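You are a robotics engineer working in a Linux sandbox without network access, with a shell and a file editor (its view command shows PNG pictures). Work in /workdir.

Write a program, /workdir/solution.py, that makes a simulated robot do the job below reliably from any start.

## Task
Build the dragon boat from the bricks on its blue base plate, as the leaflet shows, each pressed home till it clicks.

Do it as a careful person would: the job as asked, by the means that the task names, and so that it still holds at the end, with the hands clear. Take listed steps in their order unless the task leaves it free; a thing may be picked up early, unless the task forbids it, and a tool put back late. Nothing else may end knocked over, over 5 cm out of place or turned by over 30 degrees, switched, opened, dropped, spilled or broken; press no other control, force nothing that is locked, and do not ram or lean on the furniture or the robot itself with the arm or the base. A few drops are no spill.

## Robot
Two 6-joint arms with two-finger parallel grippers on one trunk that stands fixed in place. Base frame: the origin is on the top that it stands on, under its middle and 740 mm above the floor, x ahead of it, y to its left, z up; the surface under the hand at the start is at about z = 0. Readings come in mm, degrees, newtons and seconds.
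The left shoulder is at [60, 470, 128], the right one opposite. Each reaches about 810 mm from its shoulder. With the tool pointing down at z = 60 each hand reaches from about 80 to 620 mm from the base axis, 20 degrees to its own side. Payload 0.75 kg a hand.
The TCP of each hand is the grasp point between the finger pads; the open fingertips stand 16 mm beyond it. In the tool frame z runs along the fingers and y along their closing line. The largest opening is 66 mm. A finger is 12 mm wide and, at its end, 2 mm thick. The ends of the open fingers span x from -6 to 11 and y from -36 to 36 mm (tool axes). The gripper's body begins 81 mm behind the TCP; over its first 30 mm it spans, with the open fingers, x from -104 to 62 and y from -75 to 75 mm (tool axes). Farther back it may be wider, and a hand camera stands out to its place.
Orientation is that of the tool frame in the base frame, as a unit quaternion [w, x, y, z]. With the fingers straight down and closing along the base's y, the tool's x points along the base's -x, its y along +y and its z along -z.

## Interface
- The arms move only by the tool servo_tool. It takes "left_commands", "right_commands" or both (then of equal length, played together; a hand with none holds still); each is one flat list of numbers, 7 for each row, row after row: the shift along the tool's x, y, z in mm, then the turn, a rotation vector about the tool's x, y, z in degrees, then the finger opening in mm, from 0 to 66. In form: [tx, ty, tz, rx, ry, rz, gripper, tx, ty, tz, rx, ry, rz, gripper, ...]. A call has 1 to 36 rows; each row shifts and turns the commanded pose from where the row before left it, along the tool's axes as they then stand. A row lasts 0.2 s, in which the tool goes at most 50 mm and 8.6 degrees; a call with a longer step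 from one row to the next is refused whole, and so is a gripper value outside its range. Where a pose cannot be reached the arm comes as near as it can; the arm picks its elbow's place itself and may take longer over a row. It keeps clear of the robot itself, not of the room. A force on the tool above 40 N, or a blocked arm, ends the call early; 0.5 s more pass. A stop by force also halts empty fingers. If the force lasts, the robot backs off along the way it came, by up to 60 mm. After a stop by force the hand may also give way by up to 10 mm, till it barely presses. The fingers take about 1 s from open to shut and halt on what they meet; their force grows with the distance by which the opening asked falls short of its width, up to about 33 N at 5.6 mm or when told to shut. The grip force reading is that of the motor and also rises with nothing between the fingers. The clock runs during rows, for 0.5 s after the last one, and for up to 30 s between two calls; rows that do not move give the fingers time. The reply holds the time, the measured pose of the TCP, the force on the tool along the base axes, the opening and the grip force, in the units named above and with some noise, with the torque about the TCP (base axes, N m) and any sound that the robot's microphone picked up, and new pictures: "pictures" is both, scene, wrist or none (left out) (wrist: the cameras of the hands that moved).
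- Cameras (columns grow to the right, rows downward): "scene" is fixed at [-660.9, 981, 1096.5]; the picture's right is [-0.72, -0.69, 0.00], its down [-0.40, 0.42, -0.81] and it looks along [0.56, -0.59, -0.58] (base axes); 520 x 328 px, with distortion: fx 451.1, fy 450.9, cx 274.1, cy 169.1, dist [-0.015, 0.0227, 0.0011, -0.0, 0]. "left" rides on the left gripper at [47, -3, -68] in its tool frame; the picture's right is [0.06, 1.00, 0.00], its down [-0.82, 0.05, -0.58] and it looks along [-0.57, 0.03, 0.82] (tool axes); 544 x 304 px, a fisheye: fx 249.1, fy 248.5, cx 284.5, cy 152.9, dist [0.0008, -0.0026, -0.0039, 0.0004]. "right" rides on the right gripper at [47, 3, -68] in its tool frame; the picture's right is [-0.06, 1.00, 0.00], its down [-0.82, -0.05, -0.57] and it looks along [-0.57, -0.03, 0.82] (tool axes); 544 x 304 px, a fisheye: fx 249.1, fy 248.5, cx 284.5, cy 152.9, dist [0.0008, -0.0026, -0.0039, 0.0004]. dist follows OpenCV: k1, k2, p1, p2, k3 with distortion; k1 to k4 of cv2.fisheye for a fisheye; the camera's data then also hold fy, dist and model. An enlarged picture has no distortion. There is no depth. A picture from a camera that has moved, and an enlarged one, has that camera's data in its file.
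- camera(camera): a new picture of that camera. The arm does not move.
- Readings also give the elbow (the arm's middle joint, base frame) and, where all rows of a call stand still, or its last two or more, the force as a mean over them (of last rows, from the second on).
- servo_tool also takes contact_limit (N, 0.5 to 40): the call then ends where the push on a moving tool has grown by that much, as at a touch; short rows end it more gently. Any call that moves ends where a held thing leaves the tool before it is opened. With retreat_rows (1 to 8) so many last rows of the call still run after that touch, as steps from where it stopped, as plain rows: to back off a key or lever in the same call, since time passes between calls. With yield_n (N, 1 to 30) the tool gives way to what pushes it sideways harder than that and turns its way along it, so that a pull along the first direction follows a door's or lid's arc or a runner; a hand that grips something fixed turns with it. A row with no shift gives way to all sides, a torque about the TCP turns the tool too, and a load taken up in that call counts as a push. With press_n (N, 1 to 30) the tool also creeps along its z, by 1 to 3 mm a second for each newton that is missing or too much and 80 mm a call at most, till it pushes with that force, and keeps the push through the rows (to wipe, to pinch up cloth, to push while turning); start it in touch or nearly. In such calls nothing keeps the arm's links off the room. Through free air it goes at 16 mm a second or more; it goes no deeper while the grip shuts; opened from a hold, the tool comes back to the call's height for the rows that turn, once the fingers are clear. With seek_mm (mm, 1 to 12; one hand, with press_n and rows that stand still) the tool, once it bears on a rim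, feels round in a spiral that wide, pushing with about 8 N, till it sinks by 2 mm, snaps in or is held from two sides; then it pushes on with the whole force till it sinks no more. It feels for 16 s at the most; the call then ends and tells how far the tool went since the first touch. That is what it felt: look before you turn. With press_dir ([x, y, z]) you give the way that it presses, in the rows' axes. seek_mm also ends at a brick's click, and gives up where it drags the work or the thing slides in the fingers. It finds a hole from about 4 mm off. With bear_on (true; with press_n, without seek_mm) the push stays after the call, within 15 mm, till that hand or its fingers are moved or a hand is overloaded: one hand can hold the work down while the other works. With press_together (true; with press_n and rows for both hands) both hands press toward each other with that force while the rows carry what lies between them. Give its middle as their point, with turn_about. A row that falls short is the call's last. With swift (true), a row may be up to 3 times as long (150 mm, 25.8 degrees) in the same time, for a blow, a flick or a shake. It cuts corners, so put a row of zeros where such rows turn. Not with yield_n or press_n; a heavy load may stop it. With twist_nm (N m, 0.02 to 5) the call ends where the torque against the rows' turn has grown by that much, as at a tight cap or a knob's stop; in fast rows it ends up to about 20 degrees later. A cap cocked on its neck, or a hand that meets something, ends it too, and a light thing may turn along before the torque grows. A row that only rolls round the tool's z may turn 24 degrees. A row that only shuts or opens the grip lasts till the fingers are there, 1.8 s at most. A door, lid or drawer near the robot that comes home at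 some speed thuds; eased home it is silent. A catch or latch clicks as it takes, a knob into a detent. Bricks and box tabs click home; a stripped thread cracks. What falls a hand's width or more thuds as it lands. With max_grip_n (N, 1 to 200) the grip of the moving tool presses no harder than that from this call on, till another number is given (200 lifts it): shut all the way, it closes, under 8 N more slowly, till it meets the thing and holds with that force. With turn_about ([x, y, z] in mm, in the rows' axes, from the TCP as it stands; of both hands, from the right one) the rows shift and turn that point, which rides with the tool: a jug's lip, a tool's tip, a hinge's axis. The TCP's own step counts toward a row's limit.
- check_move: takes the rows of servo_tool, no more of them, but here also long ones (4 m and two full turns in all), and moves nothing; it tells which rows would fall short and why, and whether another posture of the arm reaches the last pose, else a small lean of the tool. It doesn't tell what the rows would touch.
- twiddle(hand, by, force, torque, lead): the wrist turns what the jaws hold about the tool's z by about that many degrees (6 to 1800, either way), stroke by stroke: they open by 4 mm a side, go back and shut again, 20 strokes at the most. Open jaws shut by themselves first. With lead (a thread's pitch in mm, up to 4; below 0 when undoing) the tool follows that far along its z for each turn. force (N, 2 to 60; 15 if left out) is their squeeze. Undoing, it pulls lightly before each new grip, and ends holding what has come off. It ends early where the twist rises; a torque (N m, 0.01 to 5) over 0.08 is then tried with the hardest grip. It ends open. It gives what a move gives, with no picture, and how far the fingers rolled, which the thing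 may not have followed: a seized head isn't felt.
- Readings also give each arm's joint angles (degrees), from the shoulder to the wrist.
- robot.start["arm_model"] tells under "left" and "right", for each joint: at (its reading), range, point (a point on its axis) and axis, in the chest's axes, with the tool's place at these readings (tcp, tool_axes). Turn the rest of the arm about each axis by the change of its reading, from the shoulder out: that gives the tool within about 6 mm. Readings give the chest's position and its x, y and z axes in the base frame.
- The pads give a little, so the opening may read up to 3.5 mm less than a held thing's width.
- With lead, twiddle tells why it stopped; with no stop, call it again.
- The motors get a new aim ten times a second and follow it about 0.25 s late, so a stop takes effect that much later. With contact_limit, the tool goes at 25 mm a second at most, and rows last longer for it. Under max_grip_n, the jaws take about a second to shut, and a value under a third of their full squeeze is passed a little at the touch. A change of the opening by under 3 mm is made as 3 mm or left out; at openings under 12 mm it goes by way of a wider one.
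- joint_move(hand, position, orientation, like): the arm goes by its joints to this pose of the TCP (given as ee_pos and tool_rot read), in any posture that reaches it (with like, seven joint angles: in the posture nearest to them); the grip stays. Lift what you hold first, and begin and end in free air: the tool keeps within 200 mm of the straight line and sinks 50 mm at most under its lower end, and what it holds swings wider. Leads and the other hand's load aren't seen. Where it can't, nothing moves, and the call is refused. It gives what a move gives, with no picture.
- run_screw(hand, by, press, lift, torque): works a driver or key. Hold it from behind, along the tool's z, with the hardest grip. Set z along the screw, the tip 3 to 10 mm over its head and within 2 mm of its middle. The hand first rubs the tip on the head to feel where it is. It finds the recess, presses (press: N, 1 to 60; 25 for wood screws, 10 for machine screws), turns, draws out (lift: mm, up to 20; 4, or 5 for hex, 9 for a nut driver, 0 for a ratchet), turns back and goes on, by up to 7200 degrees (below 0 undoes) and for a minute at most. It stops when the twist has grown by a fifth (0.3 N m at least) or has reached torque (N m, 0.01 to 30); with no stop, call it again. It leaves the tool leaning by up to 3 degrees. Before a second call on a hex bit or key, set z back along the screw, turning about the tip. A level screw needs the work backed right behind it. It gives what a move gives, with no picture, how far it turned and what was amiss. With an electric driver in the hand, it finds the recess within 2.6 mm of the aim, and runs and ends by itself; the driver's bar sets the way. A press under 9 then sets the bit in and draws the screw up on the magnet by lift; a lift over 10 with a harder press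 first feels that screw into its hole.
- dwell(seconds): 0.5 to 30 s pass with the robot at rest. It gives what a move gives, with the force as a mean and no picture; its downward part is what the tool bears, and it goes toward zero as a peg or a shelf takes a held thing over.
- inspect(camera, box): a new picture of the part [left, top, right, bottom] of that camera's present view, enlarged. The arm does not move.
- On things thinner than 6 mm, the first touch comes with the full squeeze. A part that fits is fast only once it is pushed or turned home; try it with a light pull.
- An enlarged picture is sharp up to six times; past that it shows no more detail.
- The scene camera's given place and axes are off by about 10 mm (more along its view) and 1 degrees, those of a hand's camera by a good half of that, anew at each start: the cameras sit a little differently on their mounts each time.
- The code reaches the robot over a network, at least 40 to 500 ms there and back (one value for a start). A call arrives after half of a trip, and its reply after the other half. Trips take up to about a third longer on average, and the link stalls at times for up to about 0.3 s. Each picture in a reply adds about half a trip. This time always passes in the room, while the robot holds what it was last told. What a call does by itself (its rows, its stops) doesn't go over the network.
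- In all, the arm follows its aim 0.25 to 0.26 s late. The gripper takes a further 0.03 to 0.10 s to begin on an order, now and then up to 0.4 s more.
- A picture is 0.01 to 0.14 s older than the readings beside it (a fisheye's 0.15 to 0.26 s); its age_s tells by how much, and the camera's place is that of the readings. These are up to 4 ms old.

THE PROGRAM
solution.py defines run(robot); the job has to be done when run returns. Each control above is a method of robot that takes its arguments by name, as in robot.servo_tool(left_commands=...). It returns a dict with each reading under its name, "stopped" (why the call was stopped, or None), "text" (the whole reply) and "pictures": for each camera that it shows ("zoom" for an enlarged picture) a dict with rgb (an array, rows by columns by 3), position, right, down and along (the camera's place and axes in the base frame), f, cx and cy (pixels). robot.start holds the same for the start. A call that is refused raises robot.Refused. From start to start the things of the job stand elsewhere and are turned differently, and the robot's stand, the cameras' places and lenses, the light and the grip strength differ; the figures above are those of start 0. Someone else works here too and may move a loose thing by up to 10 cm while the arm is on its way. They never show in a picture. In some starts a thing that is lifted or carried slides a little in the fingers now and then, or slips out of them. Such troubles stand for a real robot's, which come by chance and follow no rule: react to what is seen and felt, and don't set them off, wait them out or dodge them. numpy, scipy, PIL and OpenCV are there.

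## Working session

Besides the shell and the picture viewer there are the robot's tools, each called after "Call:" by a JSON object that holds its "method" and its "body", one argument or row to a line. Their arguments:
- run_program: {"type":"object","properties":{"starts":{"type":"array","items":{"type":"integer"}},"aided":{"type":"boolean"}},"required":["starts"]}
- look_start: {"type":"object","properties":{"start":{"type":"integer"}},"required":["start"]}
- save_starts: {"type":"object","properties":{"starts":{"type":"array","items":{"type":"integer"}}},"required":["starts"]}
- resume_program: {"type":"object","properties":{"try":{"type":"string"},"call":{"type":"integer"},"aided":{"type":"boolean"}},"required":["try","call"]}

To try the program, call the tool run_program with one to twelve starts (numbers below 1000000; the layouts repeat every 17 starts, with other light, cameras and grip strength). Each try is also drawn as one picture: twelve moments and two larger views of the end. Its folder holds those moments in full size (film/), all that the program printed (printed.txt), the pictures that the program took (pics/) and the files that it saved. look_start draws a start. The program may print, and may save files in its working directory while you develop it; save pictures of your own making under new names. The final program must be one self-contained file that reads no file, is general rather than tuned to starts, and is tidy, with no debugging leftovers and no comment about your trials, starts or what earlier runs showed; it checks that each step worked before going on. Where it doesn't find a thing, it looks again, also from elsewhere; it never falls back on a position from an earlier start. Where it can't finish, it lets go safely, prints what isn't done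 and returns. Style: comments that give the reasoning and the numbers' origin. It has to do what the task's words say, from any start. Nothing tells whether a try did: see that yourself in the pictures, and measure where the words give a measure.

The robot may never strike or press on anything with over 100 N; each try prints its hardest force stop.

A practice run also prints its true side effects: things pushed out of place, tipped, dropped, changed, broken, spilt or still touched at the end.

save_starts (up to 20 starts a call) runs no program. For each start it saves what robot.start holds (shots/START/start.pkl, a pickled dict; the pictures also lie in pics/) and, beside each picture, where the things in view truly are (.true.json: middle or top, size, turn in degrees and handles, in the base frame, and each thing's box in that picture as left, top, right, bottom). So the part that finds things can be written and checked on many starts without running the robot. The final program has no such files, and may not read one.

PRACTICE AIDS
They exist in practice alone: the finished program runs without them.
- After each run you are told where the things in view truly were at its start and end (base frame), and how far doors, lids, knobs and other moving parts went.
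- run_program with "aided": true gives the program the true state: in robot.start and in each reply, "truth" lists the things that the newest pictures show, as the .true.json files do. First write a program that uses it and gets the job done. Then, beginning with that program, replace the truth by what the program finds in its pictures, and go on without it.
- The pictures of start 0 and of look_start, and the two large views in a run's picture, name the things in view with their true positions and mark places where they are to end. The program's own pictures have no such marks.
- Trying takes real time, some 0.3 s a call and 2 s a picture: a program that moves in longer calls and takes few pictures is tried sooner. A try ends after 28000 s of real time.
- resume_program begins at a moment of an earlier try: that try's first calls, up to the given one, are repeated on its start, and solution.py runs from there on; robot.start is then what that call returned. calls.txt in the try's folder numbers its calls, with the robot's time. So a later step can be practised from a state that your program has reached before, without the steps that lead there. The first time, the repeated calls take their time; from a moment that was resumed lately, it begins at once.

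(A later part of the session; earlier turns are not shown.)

```bash
cd /workdir && cat dev/src/30_vision* dev/src/35_rec* dev/src/36_top*
```

```text
# ---------------------------------------------------------------- pictures

def camera_pose(shot):
    u, _, vt = np.linalg.svd(np.stack([shot['right'], shot['down'], shot['along']], 1))
    return pose(u @ vt, shot['position'])


class Picture:
    """An enlarged (pinhole) picture. `eye` is the camera's pose in the base frame."""

    def __init__(self, shot):
        self.rgb, self.f = shot['rgb'], shot['f']
        self.centre = np.array([shot['cx'], shot['cy']])
        self.eye = camera_pose(shot)
        # Channel 3 is the brightness. Edges are weighed against these levels, so that they are as
        # strong in the hand's shadow as in full light; the added floor keeps dark grain down.
        rgb = cv2.GaussianBlur(self.rgb.astype(np.float32), (0, 0), 0.6)
        self.levels = np.dstack([rgb + 40, rgb.sum(2) + 60])
        self.free = np.zeros(self.rgb.shape[:2], np.uint8)
        self.free[3:-3, 3:-3] = 1

    def project(self, points):
        """Pixels of points given in the camera's frame."""
        return points[..., :2] / np.maximum(points[..., 2:], 1e-3) * self.f + self.centre

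    def pixels(self, points):
        """Pixels of points given in the base frame."""
        return self.project(apply(inverse(self.eye), points))

    def on_level(self, pixels, height):
        """Where the pixels' rays meet a level plane; very flat rays are cut short."""
        rays = unit(np.c_[(np.asarray(pixels) - self.centre) / self.f, np.ones(len(pixels))] @ self.eye[:3, :3].T)
        return self.eye[:3, 3] + rays * (height - self.eye[2, 3]) / np.minimum(rays[:, 2:], -0.5)

    def cover(self, points):
        """Marks what a convex thing (points in the camera's frame) covers as not free."""
        hull = cv2.convexHull(np.clip(self.project(points), -9000, 9000).astype(np.int32))
        self.free = cv2.fillConvexPoly(self.free.copy(), hull, 0)
        cv2.polylines(self.free, [hull], True, 0, 7)

    def shows(self, points):
        return (self.sample(self.free, self.project(points), cv2.INTER_NEAREST) > 0) & (points[..., 2] > 10)

    @staticmethod
    def sample(image, pixels, how=cv2.INTER_LINEAR):
        shape, pixels = pixels.shape[:-1], pixels.reshape(-1, 2).astype(np.float32)
        count, width = len(pixels), 1024     # cv2.remap limits each side of its maps
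        pixels = np.vstack([pixels, np.zeros((width - count % width, 2), np.float32)]).reshape(-1, width, 2)
        values = cv2.remap(image, pixels, None, how, borderMode=cv2.BORDER_REPLICATE).reshape(-1, *image.shape[2:])
        return values[:count].reshape(*shape, *image.shape[2:])


def visible_edges(picture, shape, T):
    """Indices of the edge points that show when the shape is at T in the camera's frame."""
    eye = inverse(T)[:3, 3]
    index = np.flatnonzero(picture.shows(apply(T, shape.points)))
    rays = unit(eye - shape.points[index])
    a, b = shape.face_a[index], shape.face_b[index]
    facing_a, facing_b = (a * rays).sum(1), (b * rays).sum(1)
    rim = shape.bright[index].any(1)
    blunt = ((a * b).sum(1) > 0.95) & (np.minimum(facing_a, facing_b) > 0)
    index = index[np.where(rim, facing_a > 0.3, (np.maximum(facing_a, facing_b) > 0.1) & ~blunt)]
    return index[~shape.hides(shape.points[index], eye)]


def find_edges(picture, shape, T, index, reach):
    """Looks across each edge point, `reach` mm either way, for the edge in the picture.

    Returns the points in the camera's frame, the edges' normals in the picture, how far
    along them the edge was found (pixels) and how strong it is (0 to 1).
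    """
    points = apply(T, shape.points[index])
    pixels = picture.project(points)

    def pixel_step(directions):
        return picture.project(points + 0.1 * directions[index] @ T[:3, :3].T) - pixels

    along = unit(pixel_step(shape.along))
    across = along[:, ::-1] * [1, -1]
    side = np.sign((pixel_step(shape.bright) * across).sum(1)) * shape.bright[index].any(1)
    span = max(1.5, reach * picture.f / np.median(points[:, 2]))
    steps = np.arange(-int(2 * span) - 3, int(2 * span) + 4) / 2
    line = pixels[:, None] + steps[:, None] * across[:, None]
    profile = sum(picture.sample(picture.levels, line + k * along[:, None]) for k in (-1, 0, 1)) / 3
    slope = (profile[:, 4:] - profile[:, :-4]) / 2 / profile.mean(1, keepdims=True)
    steps = steps[2:-2]
    strength = np.where(side[:, None] != 0, slope[..., 3] * side[:, None], norm(slope[..., :3]) / 1.7)
    left, middle, right = strength[:, :-2], strength[:, 1:-1], strength[:, 2:]
    # Of several edges in reach, a strong and near one wins.
    merit = np.where((middle >= left) & (middle > right) & (middle > 0), middle, 0)
    merit = merit / (merit + 0.03) * np.exp(-0.7 * (steps[1:-1] / span) ** 2)
    rows, best = np.arange(len(index)), merit.argmax(1)
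    l, m, r = left[rows, best], middle[rows, best], right[rows, best]
    offset = steps[1:-1][best] + np.clip(0.25 * (r - l) / (2 * m - l - r + 1e-9), -0.25, 0.25)
    return points, across, offset, np.where(merit[rows, best] > 0, m ** 2 / (m ** 2 + 0.012 ** 2), 0)


def fit(picture, shape, T, spread, reaches=(2.5, 1.5, 1.0, 0.7, 0.5), prior=None):
    """Moves the shape from T (camera's frame) until its edges lie on those of the picture.

    `spread` says how far it may be from `prior` (T if none), in mm and degrees along its
    own axes. Returns the pose and the share of its visible edge points that found an edge.
    """
    prior = T if prior is None else prior
    stiffness = np.diag(1 / np.asarray(spread, float) ** 2)
    index = visible_edges(picture, shape, T)
    for number, reach in enumerate(reaches):
        if number == 2:
            index = visible_edges(picture, shape, T)
        if len(index) < 12:
            return T, 0.0
        points, across, offset, strength = find_edges(picture, shape, T, index, reach)
        # Rows: how far (mm, across the line of sight) each edge moves with the six-vector.
        pull = np.c_[across, -(across * points[:, :2]).sum(1) / points[:, 2]] @ T[:3, :3]
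        rows = np.c_[pull, np.radians(np.cross(shape.points[index], pull))]
        gap = offset * points[:, 2] / picture.f
        step, off_prior = np.zeros(6), six(inverse(prior) @ T)
        for width in (reach, reach / 2, reach / 3, reach / 3):
            # Neighbouring points err together, so each counts as good to 0.3 mm only.
            weight = strength / (1 + ((gap - rows @ step) / width) ** 2) ** 2 / 0.3 ** 2
            step = np.linalg.solve(rows.T @ (rows * weight[:, None]) + stiffness,
                                   rows.T @ (weight * gap) - stiffness @ off_prior)
        T = T @ nudge(step)
    near = np.abs(gap - rows @ step) < np.maximum(0.3, 0.7 * points[:, 2] / picture.f)
    return T, float(np.mean(strength * near))




# ---------------------------------------------------------------- recognising parts
MAT = 9.0       # height of the mat's top


def stud_marks(picture, height):
    """Points of a level plane where the picture shows a stud's rim: light between a darker hole and wall."""
    scale, size = 2.0, len(picture.rgb) - 1     # pixels a mm in the view from straight above
    border = picture.on_level([(u, v) for u in (0, size / 2, size) for v in (0, size / 2, size)], height)[:, :2]
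    low, high = border.min(0), border.max(0)
    plane = np.array([[1 / scale, 0, low[0]], [0, 1 / scale, low[1]], [0, 0, height], [0, 0, 1]])
    lens = np.array([[picture.f, 0, picture.centre[0]], [0, picture.f, picture.centre[1]], [0, 0, 1]])
    above = cv2.warpPerspective(np.log(picture.levels[..., 3]), lens @ inverse(picture.eye)[:3] @ plane,
                                tuple(int(v) for v in (high - low) * scale), borderMode=cv2.BORDER_REPLICATE,
                                flags=cv2.INTER_LINEAR | cv2.WARP_INVERSE_MAP)
    slopes = [cv2.Sobel(above, cv2.CV_32F, *order) * scale / 8 for order in ((1, 0), (0, 1))]
    steepness = np.hypot(*slopes) + 0.05
    y, x = np.mgrid[-12:13, -12:13] / scale
    radius = np.hypot(x, y) + 1e-9
    inner, outer = (np.exp(-0.5 * ((radius - r) / 0.4) ** 2) for r in (HOLE_R, STUD_R))
    ring = (inner / inner.sum() - outer / outer.sum()) / 2
    score = sum(cv2.filter2D(slope / steepness, -1, ring * along / radius) for slope, along in zip(slopes, (x, y)))
    v, u = np.nonzero((score == cv2.dilate(score, np.ones((27, 27)))) & (score > 0.35))
    marks = np.c_[low + np.c_[u, v] / scale, np.full(len(u), height)]
    return marks[picture.shows(apply(inverse(picture.eye), marks))]


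# Ranges of hue (degrees), saturation and value. They overlap, for the light varies; shape decides.
COLOURS = {'red': ((-25, 13), (0.45, 1), (0.15, 2)), 'orange': ((13, 37), (0.4, 1), (0.5, 2)),
           'brown': ((12, 37), (0.3, 1), (0.1, 0.7)), 'yellow': ((33, 65), (0.38, 1), (0.4, 2)),
           'beige': ((20, 100), (0.08, 0.5), (0.45, 2)), 'white': ((-60, 300), (0, 0.22), (0.5, 2)),
           'green': ((95, 170), (0.3, 1), (0.08, 2)), 'blue': ((195, 250), (0.4, 1), (0.1, 2)),
           'grey': ((-60, 300), (0, 0.22), (0.15, 2))}


def has_colour(rgb, name):
    """Which of the RGB values may be of that colour; the lamps' warm cast is taken out first."""
    hsv = cv2.cvtColor((rgb / [275, 255, 235]).astype(np.float32).reshape(1, -1, 3), cv2.COLOR_RGB2HSV)[0]
    hsv[:, 0] = (hsv[:, 0] + 60) % 360 - 60
    low, high = np.array(COLOURS[name]).T
    return np.all((hsv >= low) & (hsv <= high), axis=1).reshape(rgb.shape[:-1])


def stud_grids(marks):
    """Groups marks that stand on one grid. Yields each group as {(column, row): index}."""
    left = set(range(len(marks)))
    gaps = norm(marks[:, None] - marks)
    for a, b in sorted(np.argwhere(np.abs(gaps - PITCH) < 3), key=lambda pair: abs(gaps[tuple(pair)] - PITCH)):
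        if a not in left or b not in left:
            continue
        step = (marks[b] - marks[a])[:2]
        grid, todo = {(0, 0): a}, [(0, 0)]
        left.remove(a)
        while todo:
            i, j = todo.pop()
            for di, dj in ((1, 0), (-1, 0), (0, 1), (0, -1)):
                misses = norm(marks[:, :2] - marks[grid[i, j], :2] - di * step - dj * step[::-1] * [-1, 1])
                best = misses.argmin()
                if misses[best] < 4.5 and best in left and (i + di, j + dj) not in grid:
                    grid[i + di, j + dj] = best
                    left.remove(best)
                    todo.append((i + di, j + dj))
        yield grid


def matches(kind, grid):
    """The ways to lay a kind's studs on a grid of marks, as (studs, indices of their marks)."""
    cells = np.round((kind.studs[:, :2] - kind.studs[0, :2]) / PITCH).astype(int)
    ways = []
    for quarter in range(4 // len(kind.turns)):
        turned = np.round(cells @ turn(z=90 * quarter)[:2, :2].T).astype(int)
        for offset in {tuple(np.array(mark) - cell) for mark in grid for cell in turned}:
            ways.append([(n, grid[key]) for n, key in enumerate(map(tuple, turned + offset)) if key in grid])
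    most = max(map(len, ways))
    if most < max(2, 0.6 * len(cells), 0.34 * len(grid)):
        return []
    return [(kind.studs[[n for n, _ in way]], [index for _, index in way]) for way in ways if len(way) == most]


def pose_from_studs(picture, studs, pixels, floor):
    """The pose (base frame) of a part at about the height `floor` whose studs show at those pixels."""
    seen = picture.on_level(pixels, floor + studs[0, 2])
    a, b = ((p - p.mean(0)) @ [1, 1j, 0] for p in (studs, seen))
    level = shift(*seen.mean(0)) @ turn(z=np.angle((b * a.conj()).sum(), deg=True))
    studs, middle = studs - studs.mean(0), studs.mean(0)

    def misses(v):      # a mark is good to 0.6 pixels; the part may stand 10 mm and 10 degrees off the level
        return np.r_[(picture.pixels(apply(level @ nudge(v), studs)) - pixels).ravel() / 0.6, v / 10]

    return level @ nudge(least_squares(misses, np.zeros(6)).x) @ shift(*-middle)


def fit_in_place(picture, shape, T, spread, **options):
    """`fit` for a pose in the base frame."""
    T, quality = fit(picture, shape, inverse(picture.eye) @ T, spread, **options)
    return picture.eye @ T, quality


def in_view(picture, kind, T):
    """The share of a part's outline that the picture takes in."""
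    return picture.shows(apply(inverse(picture.eye) @ T, kind.outline)).mean()


def rim_colours(picture, marks):
    """The colours round each mark's rim."""
    angle = np.linspace(0, 2 * np.pi, 12, endpoint=False)
    rim = np.c_[np.cos(angle), np.sin(angle), 0 * angle] * (HOLE_R + STUD_R) / 2
    return picture.sample(picture.rgb, picture.pixels(marks[:, None] + rim))


def recognise(picture, kinds, floor=MAT, known=np.zeros((0, 3))):
    """The upright parts of those kinds that the picture shows whole, as (kind, pose, quality).

    They are sought at about the height `floor`; the studs at the points `known` are passed over.
    """
    height = floor + np.mean([kind.studs[0, 2] for kind in kinds])
    marks = stud_marks(picture, height)
    marks = marks[np.all(norm(marks[:, None] - picture.on_level(picture.pixels(known), height)) > 2.5, axis=1)]
    found = []
    for grid in stud_grids(marks):
        rgb = np.median(rim_colours(picture, marks[list(grid.values())]), (0, 1))
        tried = []
        for kind in kinds:
            for studs, indices in matches(kind, grid) if has_colour(rgb, kind.colour) else []:
                T = pose_from_studs(picture, studs, picture.pixels(marks[indices]), floor)
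                T, quality = fit_in_place(picture, kind, T, (10, 10, 10, 10, 10, 10))
                # Studs left over speak against a kind: the end of a long brick fits a short one quite well.
                tried.append((quality - 0.3 * (1 - len(studs) / len(grid)), kind, T, quality))
        if tried:
            _, kind, T, quality = max(tried, key=lambda entry: entry[0])
            if quality > 0.5 and in_view(picture, kind, T) > (0.8 if kind is BASE else 0.93):
                found.append((kind, T, quality))
    return found


# ---------------------------------------------------------------- bricks that do not stand upright

def edge_map(picture):
    """The picture's edges as complex numbers: their strength (0 to 1), and twice the angle of their
    normal, so that light-to-dark and dark-to-light are alike."""
    levels = np.log(picture.levels[..., :3])
    du, dv = (cv2.Sobel(levels, cv2.CV_32F, *order) / 8 for order in ((1, 0), (0, 1)))
    doubled = ((du + 1j * dv) ** 2).mean(2)
    return doubled / (np.abs(doubled) + 0.02 ** 2) * picture.free


def blur(values, sigma):
    return cv2.GaussianBlur(values.real, (0, 0), sigma) + 1j * cv2.GaussianBlur(values.imag, (0, 0), sigma)


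def grown(mask, pixels):
    return cv2.dilate(mask.astype(np.uint8), np.ones((2 * pixels + 1,) * 2)) > 0


def outline_mask(picture, kind, T):
    """The pixels that a part at that pose (base frame) covers."""
    mask = np.zeros_like(picture.free)
    hull = cv2.convexHull(np.clip(picture.pixels(apply(T, kind.extremes)), -9000, 9000).astype(np.int32))
    return cv2.fillConvexPoly(mask, hull, 1) > 0


def strays(edges, scale):
    """Pixels round which edges run in more than one direction, as a brick's do and a wood grain's or the
    mat's do not; the likeliest first. `scale` is in pixels a mm."""
    sigma = 9 * scale
    cornered = cv2.GaussianBlur(np.abs(edges), (0, 0), sigma) - np.abs(blur(edges, sigma))
    v, u = np.nonzero((cornered == cv2.dilate(cornered, np.ones((int(4 * sigma),) * 2))) & (cornered > 0.05))
    return np.c_[u, v][np.argsort(-cornered[v, u])]


def sides(kind, count=160):
    """Attitudes that turn each side of a part toward -z, about 16 degrees apart; like sides are left out."""
    steps = np.arange(count) + 0.5
    polar, azimuth = np.degrees(np.arccos(1 - 2 * steps / count)), steps * 137.5 % 360   # a Fibonacci spiral
    return [turn(y=180 - p) @ turn(z=-a) for p, a in zip(polar, azimuth) if a < 360 / len(kind.turns)]


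def rough_poses(picture, kind, edges, point, count=24):
    """The poses (camera's frame) within 20 mm of a point at which the kind's edges meet most of those given."""
    sight = pose(Rotation.align_vectors([point], [[0, 0, 1]])[0].as_matrix(), point)
    scale, size = picture.f / point[2], len(edges)
    shifts = np.round(np.mgrid[-20:21:2, -20:21:2].reshape(2, -1).T * scale).astype(int)
    edges = np.pad(blur(edges, 1.1 * scale), size).ravel()
    rolls = np.array([turn(z=a) for a in range(0, 360, 10)])
    found = []
    for side in sides(kind):
        poses = sight @ rolls @ side @ shift(z=-kind.height / 2)
        index = visible_edges(picture, kind, poses[0])
        index = index[~kind.bright[index].any(1) | (index % 3 == 0)][::2]
        here, ahead = (picture.project(points @ poses[:, :3, :3].transpose(0, 2, 1) + poses[:, None, :3, 3])
                       for points in (kind.points[index], (kind.points + 0.1 * kind.along)[index]))
        cells = (np.clip(here, -size / 2, 1.5 * size).round().astype(int) + size) @ [1, 3 * size]
        normals = -(unit(ahead - here) @ [1, -1j]) ** 2
        # An edge that is not there counts against a pose, or the side with most edges would always win.
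        scores = (edges[cells[:, None] + (shifts @ [1, 3 * size])[:, None]] @ normals[..., None])[..., 0].real
        scores -= 0.15 * len(index)
        for roll in np.argsort(-scores.max(1))[:3]:
            found.append((scores[roll].max(), shift(*shifts[scores[roll].argmax()] / scale) @ poses[roll]))
    return [T for _, T in sorted(found, key=lambda entry: -entry[0])[:count]]


def match_anyhow(picture, kind, edges, colour, points):
    """The best pose for a part that lies in any attitude near one of the points, and its quality.
    `colour` marks the pixels that may be its own."""
    best = (0, None, 0)
    for point in points:
        for T in rough_poses(picture, kind, edges, apply(inverse(picture.eye), point)):
            T, quality = fit(picture, kind, T, (10,) * 6, (2.5, 2, 1.5, 1.0, 0.7, 0.5))
            # A wrong pose finds up to 45 % of its edges by chance; what it finds beyond that counts.
            merit, T = (quality - 0.45) * len(visible_edges(picture, kind, T)), picture.eye @ T
            if (quality > 0.6 and merit > best[0] and in_view(picture, kind, T) > 0.9
                    and colour[outline_mask(picture, kind, T)].mean() > 0.5):
                best = (merit, T, quality)
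    return best[1:]
```

```bash
cd /workdir && cat dev/src/40_arm* dev/src/50_cal*
```

```text
# ---------------------------------------------------------------- the arms
# Link lengths are those of robot.start['arm_model']. The joints are, from the shoulder out:
# azimuth, shoulder, elbow, forearm roll, wrist pitch and tool roll.
UPPER_ARM, FOREARM, HAND = np.array([60.0, 0, 300]), 300.0, 199.6
DOWN = turn(y=180)      # fingers down, closing along y; the camera then looks toward +x
TIP = np.array([3.5, 0, 16])    # middle of the fingertips in the tool frame
PADS = 1.5      # the pads give, so that the opening reads this much less than a held brick's width
# Friction lets a joint rest this far to either side of its aim.
SLACK = np.array([0.2, 0.6, 0.35, 0.13, 0.1, 0.2])
# N m for each degree between aim and reading, from the force readings during a push.
STIFFNESS = np.array([4.0, 4.5, 3.9, 1.5, 1.4, 1.0])
TOUCH = 3.0     # N; enough to drop a brick onto its studs, and little enough to slide it there
# Parts of the camera's view to enlarge: far and wide, and close with the fingertips.
WIDE, CLOSE = [145, 0, 425, 10], [165, 0, 405, 190]


def finger_corners(opening, side, back):
    """Corners of a finger's cross-section `back` mm behind its tip, from its outline in pictures."""
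    return np.array([[x, side * (opening / 2 + y), TIP[2] - back]
                     for x in (8.1 + 0.25 * back, -1.2 - 0.345 * back)
                     for y in (0.095 * back, 3.0 + 0.32 * back)])


def hand_points(opening):
    """Points on the hand's outside in the tool frame, from pictures that one hand took of the other."""
    points = [[x, side * (opening / 2 + y), TIP[2] - back] for side in (1, -1) for back in range(0, 64, 4)
              for x in np.linspace(-1.2 - 0.45 * back, 8.1 + 0.35 * back, 3) for y in (0.1 * back, 2.5 + 0.44 * back)]
    # The undersides of the fingers' rail, of the hand's camera and of the housing opposite it, each with
    # 6 mm to spare; then the back of that housing, and the wrist.
    for x, y, z in (((-30, 25), 78, -66), ((25, 62), 15, -67), ((-115, -40), 33, -91),
                    ((-115, 62), 33, -140), ((-45, 45), 33, -200)):
        points += [[a, b, z] for a in np.linspace(*x, 5) for b in np.linspace(-y, y, y // 6 + 1)]
    return np.array(points)


def finger_outline(opening):
    """The edges that outline the two black fingers as their own camera sees them."""
    shape, to_camera = Shape(), unit(np.array([1.0, 0, -1]))
    for side in (1, -1):
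        tip, root = finger_corners(opening, side, 0), finger_corners(opening, side, 40)
        for a, b, outside in ((tip[1], root[1], (1, 0, 1)), (tip[2], root[2], (0, -side, 0)),
                              (tip[0], tip[2], (0, -side, 0))):
            shape.add_points(np.linspace(a, b, 14)[1:-1], unit(b - a), to_camera, to_camera, outside)
    return shape


class Mishap(Exception):
    """Something did not go as planned; the step is begun again."""


class Link:
    """The robot's controls, and a count of the bricks that sit fast, going by what its microphone hears."""

    def __init__(self, robot):
        self.robot, self.fast = robot, 0

    def call(self, control, **arguments):
        try:
            reply = getattr(self.robot, control)(**arguments)
        except self.robot.Refused as refusal:
            raise Mishap(f'a call was refused ({refusal})') from None
        # A sound is told in the first reply after it, whichever control that is.
        heard = ' '.join(line for line in reply['text'].splitlines() if line.startswith('heard'))
        self.fast += heard.count('click') - heard.count('pop')
        return reply


class Arm:
    """One arm with its gripper and camera. All poses are true ones: the readings corrected
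    by `offsets` (errors of the joints' zeros), with the camera at `mount` in the tool frame."""

    def __init__(self, link, side):
        self.link, self.side, self.sign = link, side, 1 if side == 'left' else -1
        self.shoulder = np.array([60.0, 470.0 * self.sign, 128.0])
        self.offsets = np.zeros(6)
        self.note(link.robot.start)
        self.aim, self.grip, self.load = self.joints, 66.0, None
        self.mount = self.finger_mount = inverse(self.tool) @ camera_pose(link.robot.start['pictures'][side])

    def forward(self, joints):
        upper = turn(z=joints[0]) @ turn(y=joints[1])
        return (shift(*self.shoulder) @ upper @ shift(*UPPER_ARM) @ turn(y=joints[2]) @ shift(z=FOREARM)
                @ turn(z=joints[3]) @ turn(y=joints[4]) @ turn(z=joints[5]) @ shift(z=HAND))

    def backward(self, T):
        """Joint angles for a pose, elbow up; the arm is straight where that is out of reach."""
        wrist = T[:3, 3] - HAND * T[:3, 2] - self.shoulder
        far, upper, crook = norm(wrist), norm(UPPER_ARM), np.arctan2(UPPER_ARM[0], UPPER_ARM[2])
        rise = np.arccos(np.clip((upper ** 2 + far ** 2 - FOREARM ** 2) / (2 * upper * far), -1, 1))
        bend = np.arccos(np.clip((far ** 2 - upper ** 2 - FOREARM ** 2) / (2 * upper * FOREARM), -1, 1))
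        arm = np.degrees([np.arctan2(wrist[1], wrist[0]), np.arctan2(norm(wrist[:2]), wrist[2]) - rise - crook,
                          bend + crook])
        M = inverse(turn(z=arm[0]) @ turn(y=arm[1] + arm[2])) @ T
        return np.r_[arm, np.degrees([np.arctan2(M[1, 2], M[0, 2]), np.arccos(M[2, 2]),
                                      np.arctan2(M[2, 1], -M[2, 0])])]

    def reaches(self, T, margin=4):
        """Whether the pose keeps that many degrees from the joints' ends, and from a straight elbow or wrist."""
        joints = self.backward(T) - self.offsets
        return bool(np.all((joints - margin > [-175, -104, 18, -105, 8, -170])
                           & (joints + margin < [175, 70, 165, 105, 126, 170])))

    @property
    def tool(self):
        return self.forward(self.joints + self.offsets)

    @property
    def held(self):
        """The load's pose."""
        return self.tool @ self.load.T

    def note(self, reply):
        w, x, y, z = reply[self.side + '_tool_rot']
        self.joints = self.backward(pose(Rotation.from_quat([x, y, z, w]).as_matrix(), reply[self.side + '_ee_pos']))
        self.opening, self.force = reply[self.side + '_gripper_width'], norm(reply[self.side + '_wrist_force'])

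    def send(self, aims):
        """Plays the joint aims, one a row. Returns why the call was cut short, if it was."""
        # The first may lie more than a row from the last aim, if the arm has fallen short of that.
        aims = [*np.linspace(self.aim, aims[0], int(np.abs(aims[0] - self.aim).max() / 2.5) + 2)[1:], *aims[1:]]
        for first in range(0, len(aims), 36):
            batch = aims[first:first + 36]
            poses = [self.forward(aim) for aim in (self.aim, *batch)]
            rows = [[*six(inverse(before) @ after), self.grip] for before, after in zip(poses, poses[1:])]
            reply = self.link.call('servo_tool', **{self.side + '_commands': np.ravel(rows).tolist()})
            self.note(reply)
            # After a stop the robot goes on from the measured pose.
            self.aim = self.joints if reply['stopped'] else batch[-1]
            if reply['stopped']:
                return reply['stopped']
        return None

    def line(self, start, goal, speed=150):
        """Poses along the straight way, one for each row, eased in and out; speed in mm/s."""
        change = self.backward(goal) - self.backward(start)
        spin = change[0] - change[5]    # the way round that keeps the tool roll within its range
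        tilt = six(turn(z=-spin) @ pose(goal[:3, :3] @ start[:3, :3].T))[3:]
        way = goal[:3, 3] - start[:3, 3]
        # The middle rows are 1.3 times the mean, and must stay under the 8.6 degrees a row may turn.
        count = int(1.3 * max(norm(way) / (0.2 * speed), (abs(spin) + norm(tilt)) / 6.5)) + 1
        even = np.arange(1, count + 1) / count
        return [shift(*start[:3, 3] + s * way) @ turn(z=s * spin) @ turn(*s * tilt) @ pose(start[:3, :3])
                for s in even - 0.3 * np.sin(2 * np.pi * even) / (2 * np.pi)]

    def lead(self, goal, speed):
        """Aims that lead each joint toward the goal by its slack, and the aims at which it would stay there."""
        path = np.array([self.backward(T) for T in self.line(self.tool, goal, speed)]) - self.offsets
        before, way, aims = self.joints, np.zeros(6), []
        moves = np.abs(path - before).max(0) > 0.03
        for joints, last in zip(path, [before, *path]):
            way = np.where(moves & (np.abs(joints - last) > 0.003), np.sign(joints - last), way)
            aims.append(np.where(moves, joints, before) + way * SLACK)
        return aims, np.where(moves, path[-1], before)

    def play(self, aims):
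        stopped = self.send(aims)
        if stopped:
            raise Mishap(stopped)

    def stroke(self, goal, speed):
        """One straight move through free air."""
        before = self.joints
        aims, rest = self.lead(goal, speed)
        # The still rows let the arm catch up, and come to rest before a picture, which is 0.26 s old at worst.
        self.play(aims + [aims[-1]] * 3 + [rest] * 3)
        # A joint that ends a little off its place was aimed otherwise than reckoned: believe half of that.
        self.aim = rest + 0.5 * np.clip(self.joints - rest, -0.6, 0.6) * (rest != before)

    def move(self, goal, speed=150, within=None):
        """Goes straight to the pose; with `within` (mm) it goes on correcting until it is that near."""
        for _ in range(8 if within else 1):
            self.stroke(goal, speed)
            if within and off_by(self.tool, goal) < within:
                break

    def gearing(self):
        """How the fingertips shift (mm) and turn (degrees) along the base's axes with a degree of each joint."""
        point, undo = apply(self.tool, TIP), inverse(self.tool)
        steps = [self.forward(self.joints + self.offsets + step) @ undo for step in 0.01 * np.eye(6)]
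        return np.array([np.r_[apply(step, point) - point, six(step)[3:]] for step in steps]).T / 0.01

    def bend(self, force):
        """How far each joint's aim must be past its place for the hand to bear straight down with that force.

        Merely aiming lower would also shove sideways, by a third of the force, as the joints give unequally.
        """
        return -force * np.degrees(self.gearing()[2]) / 1000 / STIFFNESS

    def touch_down(self, goal):
        """Goes down to a pose in which the load meets the work, and leaves it bearing lightly."""
        aims, _ = self.lead(goal, 15)
        self.play(aims + [aims[-1] + self.bend(TOUCH)] * 4)

    def bear(self, force):
        """Bears down harder by that much."""
        self.play([self.aim + self.bend(force)] * 2)

    def rub(self, way, yaw, afresh):
        """Draws a load that bears lightly by a level shift and turn, at 3 mm/s so that it has time to drop
        onto studs. Only the wrist moves: it has the least friction, and the push stays as it is."""
        change = np.r_[0, 0, 0, np.linalg.solve(self.gearing()[[0, 1, 5], 3:], [*way, yaw])]
        # A joint that has not followed keeps its lead, up to 0.8 degrees: 5 N is enough for a tower of bricks.
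        lead = np.clip(0 if afresh else (self.aim - self.joints) * np.sign(change), SLACK, 0.8)
        start = np.r_[self.aim[:3], self.joints[3:]] + np.sign(change) * lead
        self.play(np.linspace(start, start + change, int(norm(way) / 0.6) + 2))

    def push(self, goal, force):
        """Presses straight down to a pose with about that force (N). Returns why it was cut short, if it was."""
        deep = self.backward(goal) - self.offsets + self.bend(force)
        deep[1] += SLACK[1]     # going down is nearly all the shoulder's work
        return self.send([*np.linspace(self.aim, deep, 6)[1:], *[deep] * 3])

    def ease(self):
        """Takes the push off without moving."""
        self.send([*np.linspace(self.aim, self.joints, 4)[1:], self.joints])

        self.grip = opening
        self.send([self.aim] * 5)

    def back_off(self, height=35):
        """Rises from a press, however deep that has left the aim; in free air aim and reading agree again."""
        start = self.forward(self.aim)
        self.send([self.backward(T) for T in self.line(start, shift(z=height) @ start, 50)])
        self.aim = self.joints

    def outward(self, point):
        """The heading from the shoulder to a point."""
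        return np.degrees(np.arctan2(point[1] - self.shoulder[1], point[0] - self.shoulder[0]))

    def viewpoints(self, target, distance, yaw, tilt):
        """Tool poses that put a point in the middle of the wide view, which lies 30 degrees off the
        lens's axis: the pose asked for, then others that lean out or in for want of reach."""
        hand = turn(z=yaw) @ DOWN @ turn(*tilt)
        hand = shift(*-apply(hand @ self.mount @ turn(x=30), [0, 0, distance])) @ hand
        for angle in (0, -10, 10, -20, 20, -30, -40):
            yield flat(*target, self.outward(target)) @ turn(y=angle) @ hand

    def look(self, box, past_fingers=True):
        picture = Picture(self.link.call('inspect', camera=self.side, box=box)['pictures']['zoom'])
        picture.eye = self.tool @ self.mount
        for side in (1, -1) if past_fingers else ():
            corners = np.vstack([finger_corners(self.opening, side, back) for back in (0, 60)])
            picture.cover(apply(inverse(self.mount), corners))
        if self.load:
            if box is CLOSE:
                self.load.doubts = 0 if self.track_load(picture) else self.load.doubts + 1
            picture.cover(apply(inverse(self.mount) @ self.load.T, self.load.kind.extremes))
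        return picture

    def track_load(self, picture):
        """Finds how the load sits in the fingers now; it can slide and turn in the pads' plane only.
        Returns whether it was found."""
        kind, before = self.load.kind, self.load.T
        axes = np.abs(before[:3, :3].T)
        spread = np.r_[axes @ [4, 0.4, 4], axes @ [0.6, 6, 5 if kind.form == 'round' else 0.6]]
        fits = []
        for slides in ([(0, 0, 0)] + [(3 * x, 3 * z, 0) for x, z, _ in SIDEWAYS] + [(0, 0, 5), (0, 0, -5)],
                       itertools.product(range(-12, 13, 4), range(-8, 13, 4), range(-30, 31, 10))):
            for x, z, pitch in slides:
                start = shift(*TIP + [x, 0, z]) @ turn(y=pitch) @ shift(*-TIP) @ before
                T, quality = fit(picture, kind, inverse(self.mount) @ start, spread, (1.8, 1.2, 0.8, 0.5))
                # Where two fit alike, it has not moved.
                fits.append((quality - 0.03 * min(norm(six(inverse(before) @ self.mount @ T)) / 3, 1), self.mount @ T))
            quality, T = max(fits, key=lambda entry: entry[0])
            if quality > 0.62:
                self.load.T = T
                return True
        return False


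# ---------------------------------------------------------------- calibration

def find_fingers(arm):
    """Sets the camera's mount from where the open fingers show. Returns whether they were found."""
    picture, outline = arm.look(CLOSE, past_fingers=False), finger_outline(arm.opening)
    given = inverse(arm.mount)
    # The mount may be a centimetre off, and twice that along the view: first seek the shift
    # with which it is darkest just inside the outline.
    guesses = np.mgrid[-17:18:1.2, -17:18:1.2, -30:31:2.5].reshape(3, -1).T
    light = np.log(picture.rgb.max(2) + np.float32(10))
    outside, inside = (picture.sample(light, picture.project(
        apply(given, outline.points + way * outline.bright) + guesses[:, None])) for way in (0.9, -0.9))
    guess = guesses[np.minimum(outside - inside, 0.6).mean(1).argmax()]
    T, quality = fit(picture, outline, shift(*guess) @ given, (3, 3, 3, 0.3, 0.3, 0.3), (1.5, 1, 0.7, 0.5))
    if quality > 0.7:
        arm.mount = arm.finger_mount = inverse(T)
    return quality > 0.7


def solve_arms(arms, series):
    """Finds the joints' zero errors and the cameras' tilts that make all sightings of the plate agree.

    Each series lists (arm, joint readings, plate in the camera's frame) while the plate lay still.
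    Returns the plate's pose in the last series and the worst disagreement in mm.
    """
    guesses = [arm.forward(joints + arm.offsets) @ arm.mount @ seen for arm, joints, seen in (s[0] for s in series)]

    def unpack(v):
        parts = dict(zip(arms, v[:24].reshape(2, 12)))
        mounts = {arm: shift(*TIP) @ nudge(p[6:]) @ shift(*-TIP) @ arm.finger_mount for arm, p in parts.items()}
        return parts, mounts, [T @ nudge(w) for T, w in zip(guesses, v[24:].reshape(-1, 6))]

    def misses(v):
        parts, mounts, plates = unpack(v)
        # A sighting is good to 0.4 mm and 0.15 degrees. The plate lies as level as that, unless it
        # hangs over the mat's edge: so a large tilt stops counting.
        gaps = [six(inverse(plate) @ arm.forward(joints + parts[arm][:6]) @ mounts[arm] @ seen)
                for plate, sightings in zip(plates, series) for arm, joints, seen in sightings]
        tilts = np.degrees([T[2, :2] for T in plates]).ravel() / 0.15
        return np.r_[(gaps / np.repeat([0.4, 0.15], 3)).ravel(), tilts / np.sqrt(1 + (tilts / 3) ** 2),
                     [(T[2, 3] - MAT) / 0.5 for T in plates], v[:24] / np.tile(np.repeat([3, 3, 0.5, 0.7], 3), 2)]

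    start = np.r_[arms[0].offsets, np.zeros(6), arms[1].offsets, np.zeros(6 + 6 * len(series))]
    result = least_squares(misses, start)
    parts, mounts, plates = unpack(result.x)
    for arm in arms:
        arm.offsets, arm.mount = parts[arm][:6], mounts[arm]
    return plates[-1], 0.4 * np.abs(result.fun[:6 * sum(map(len, series))]).max()
```

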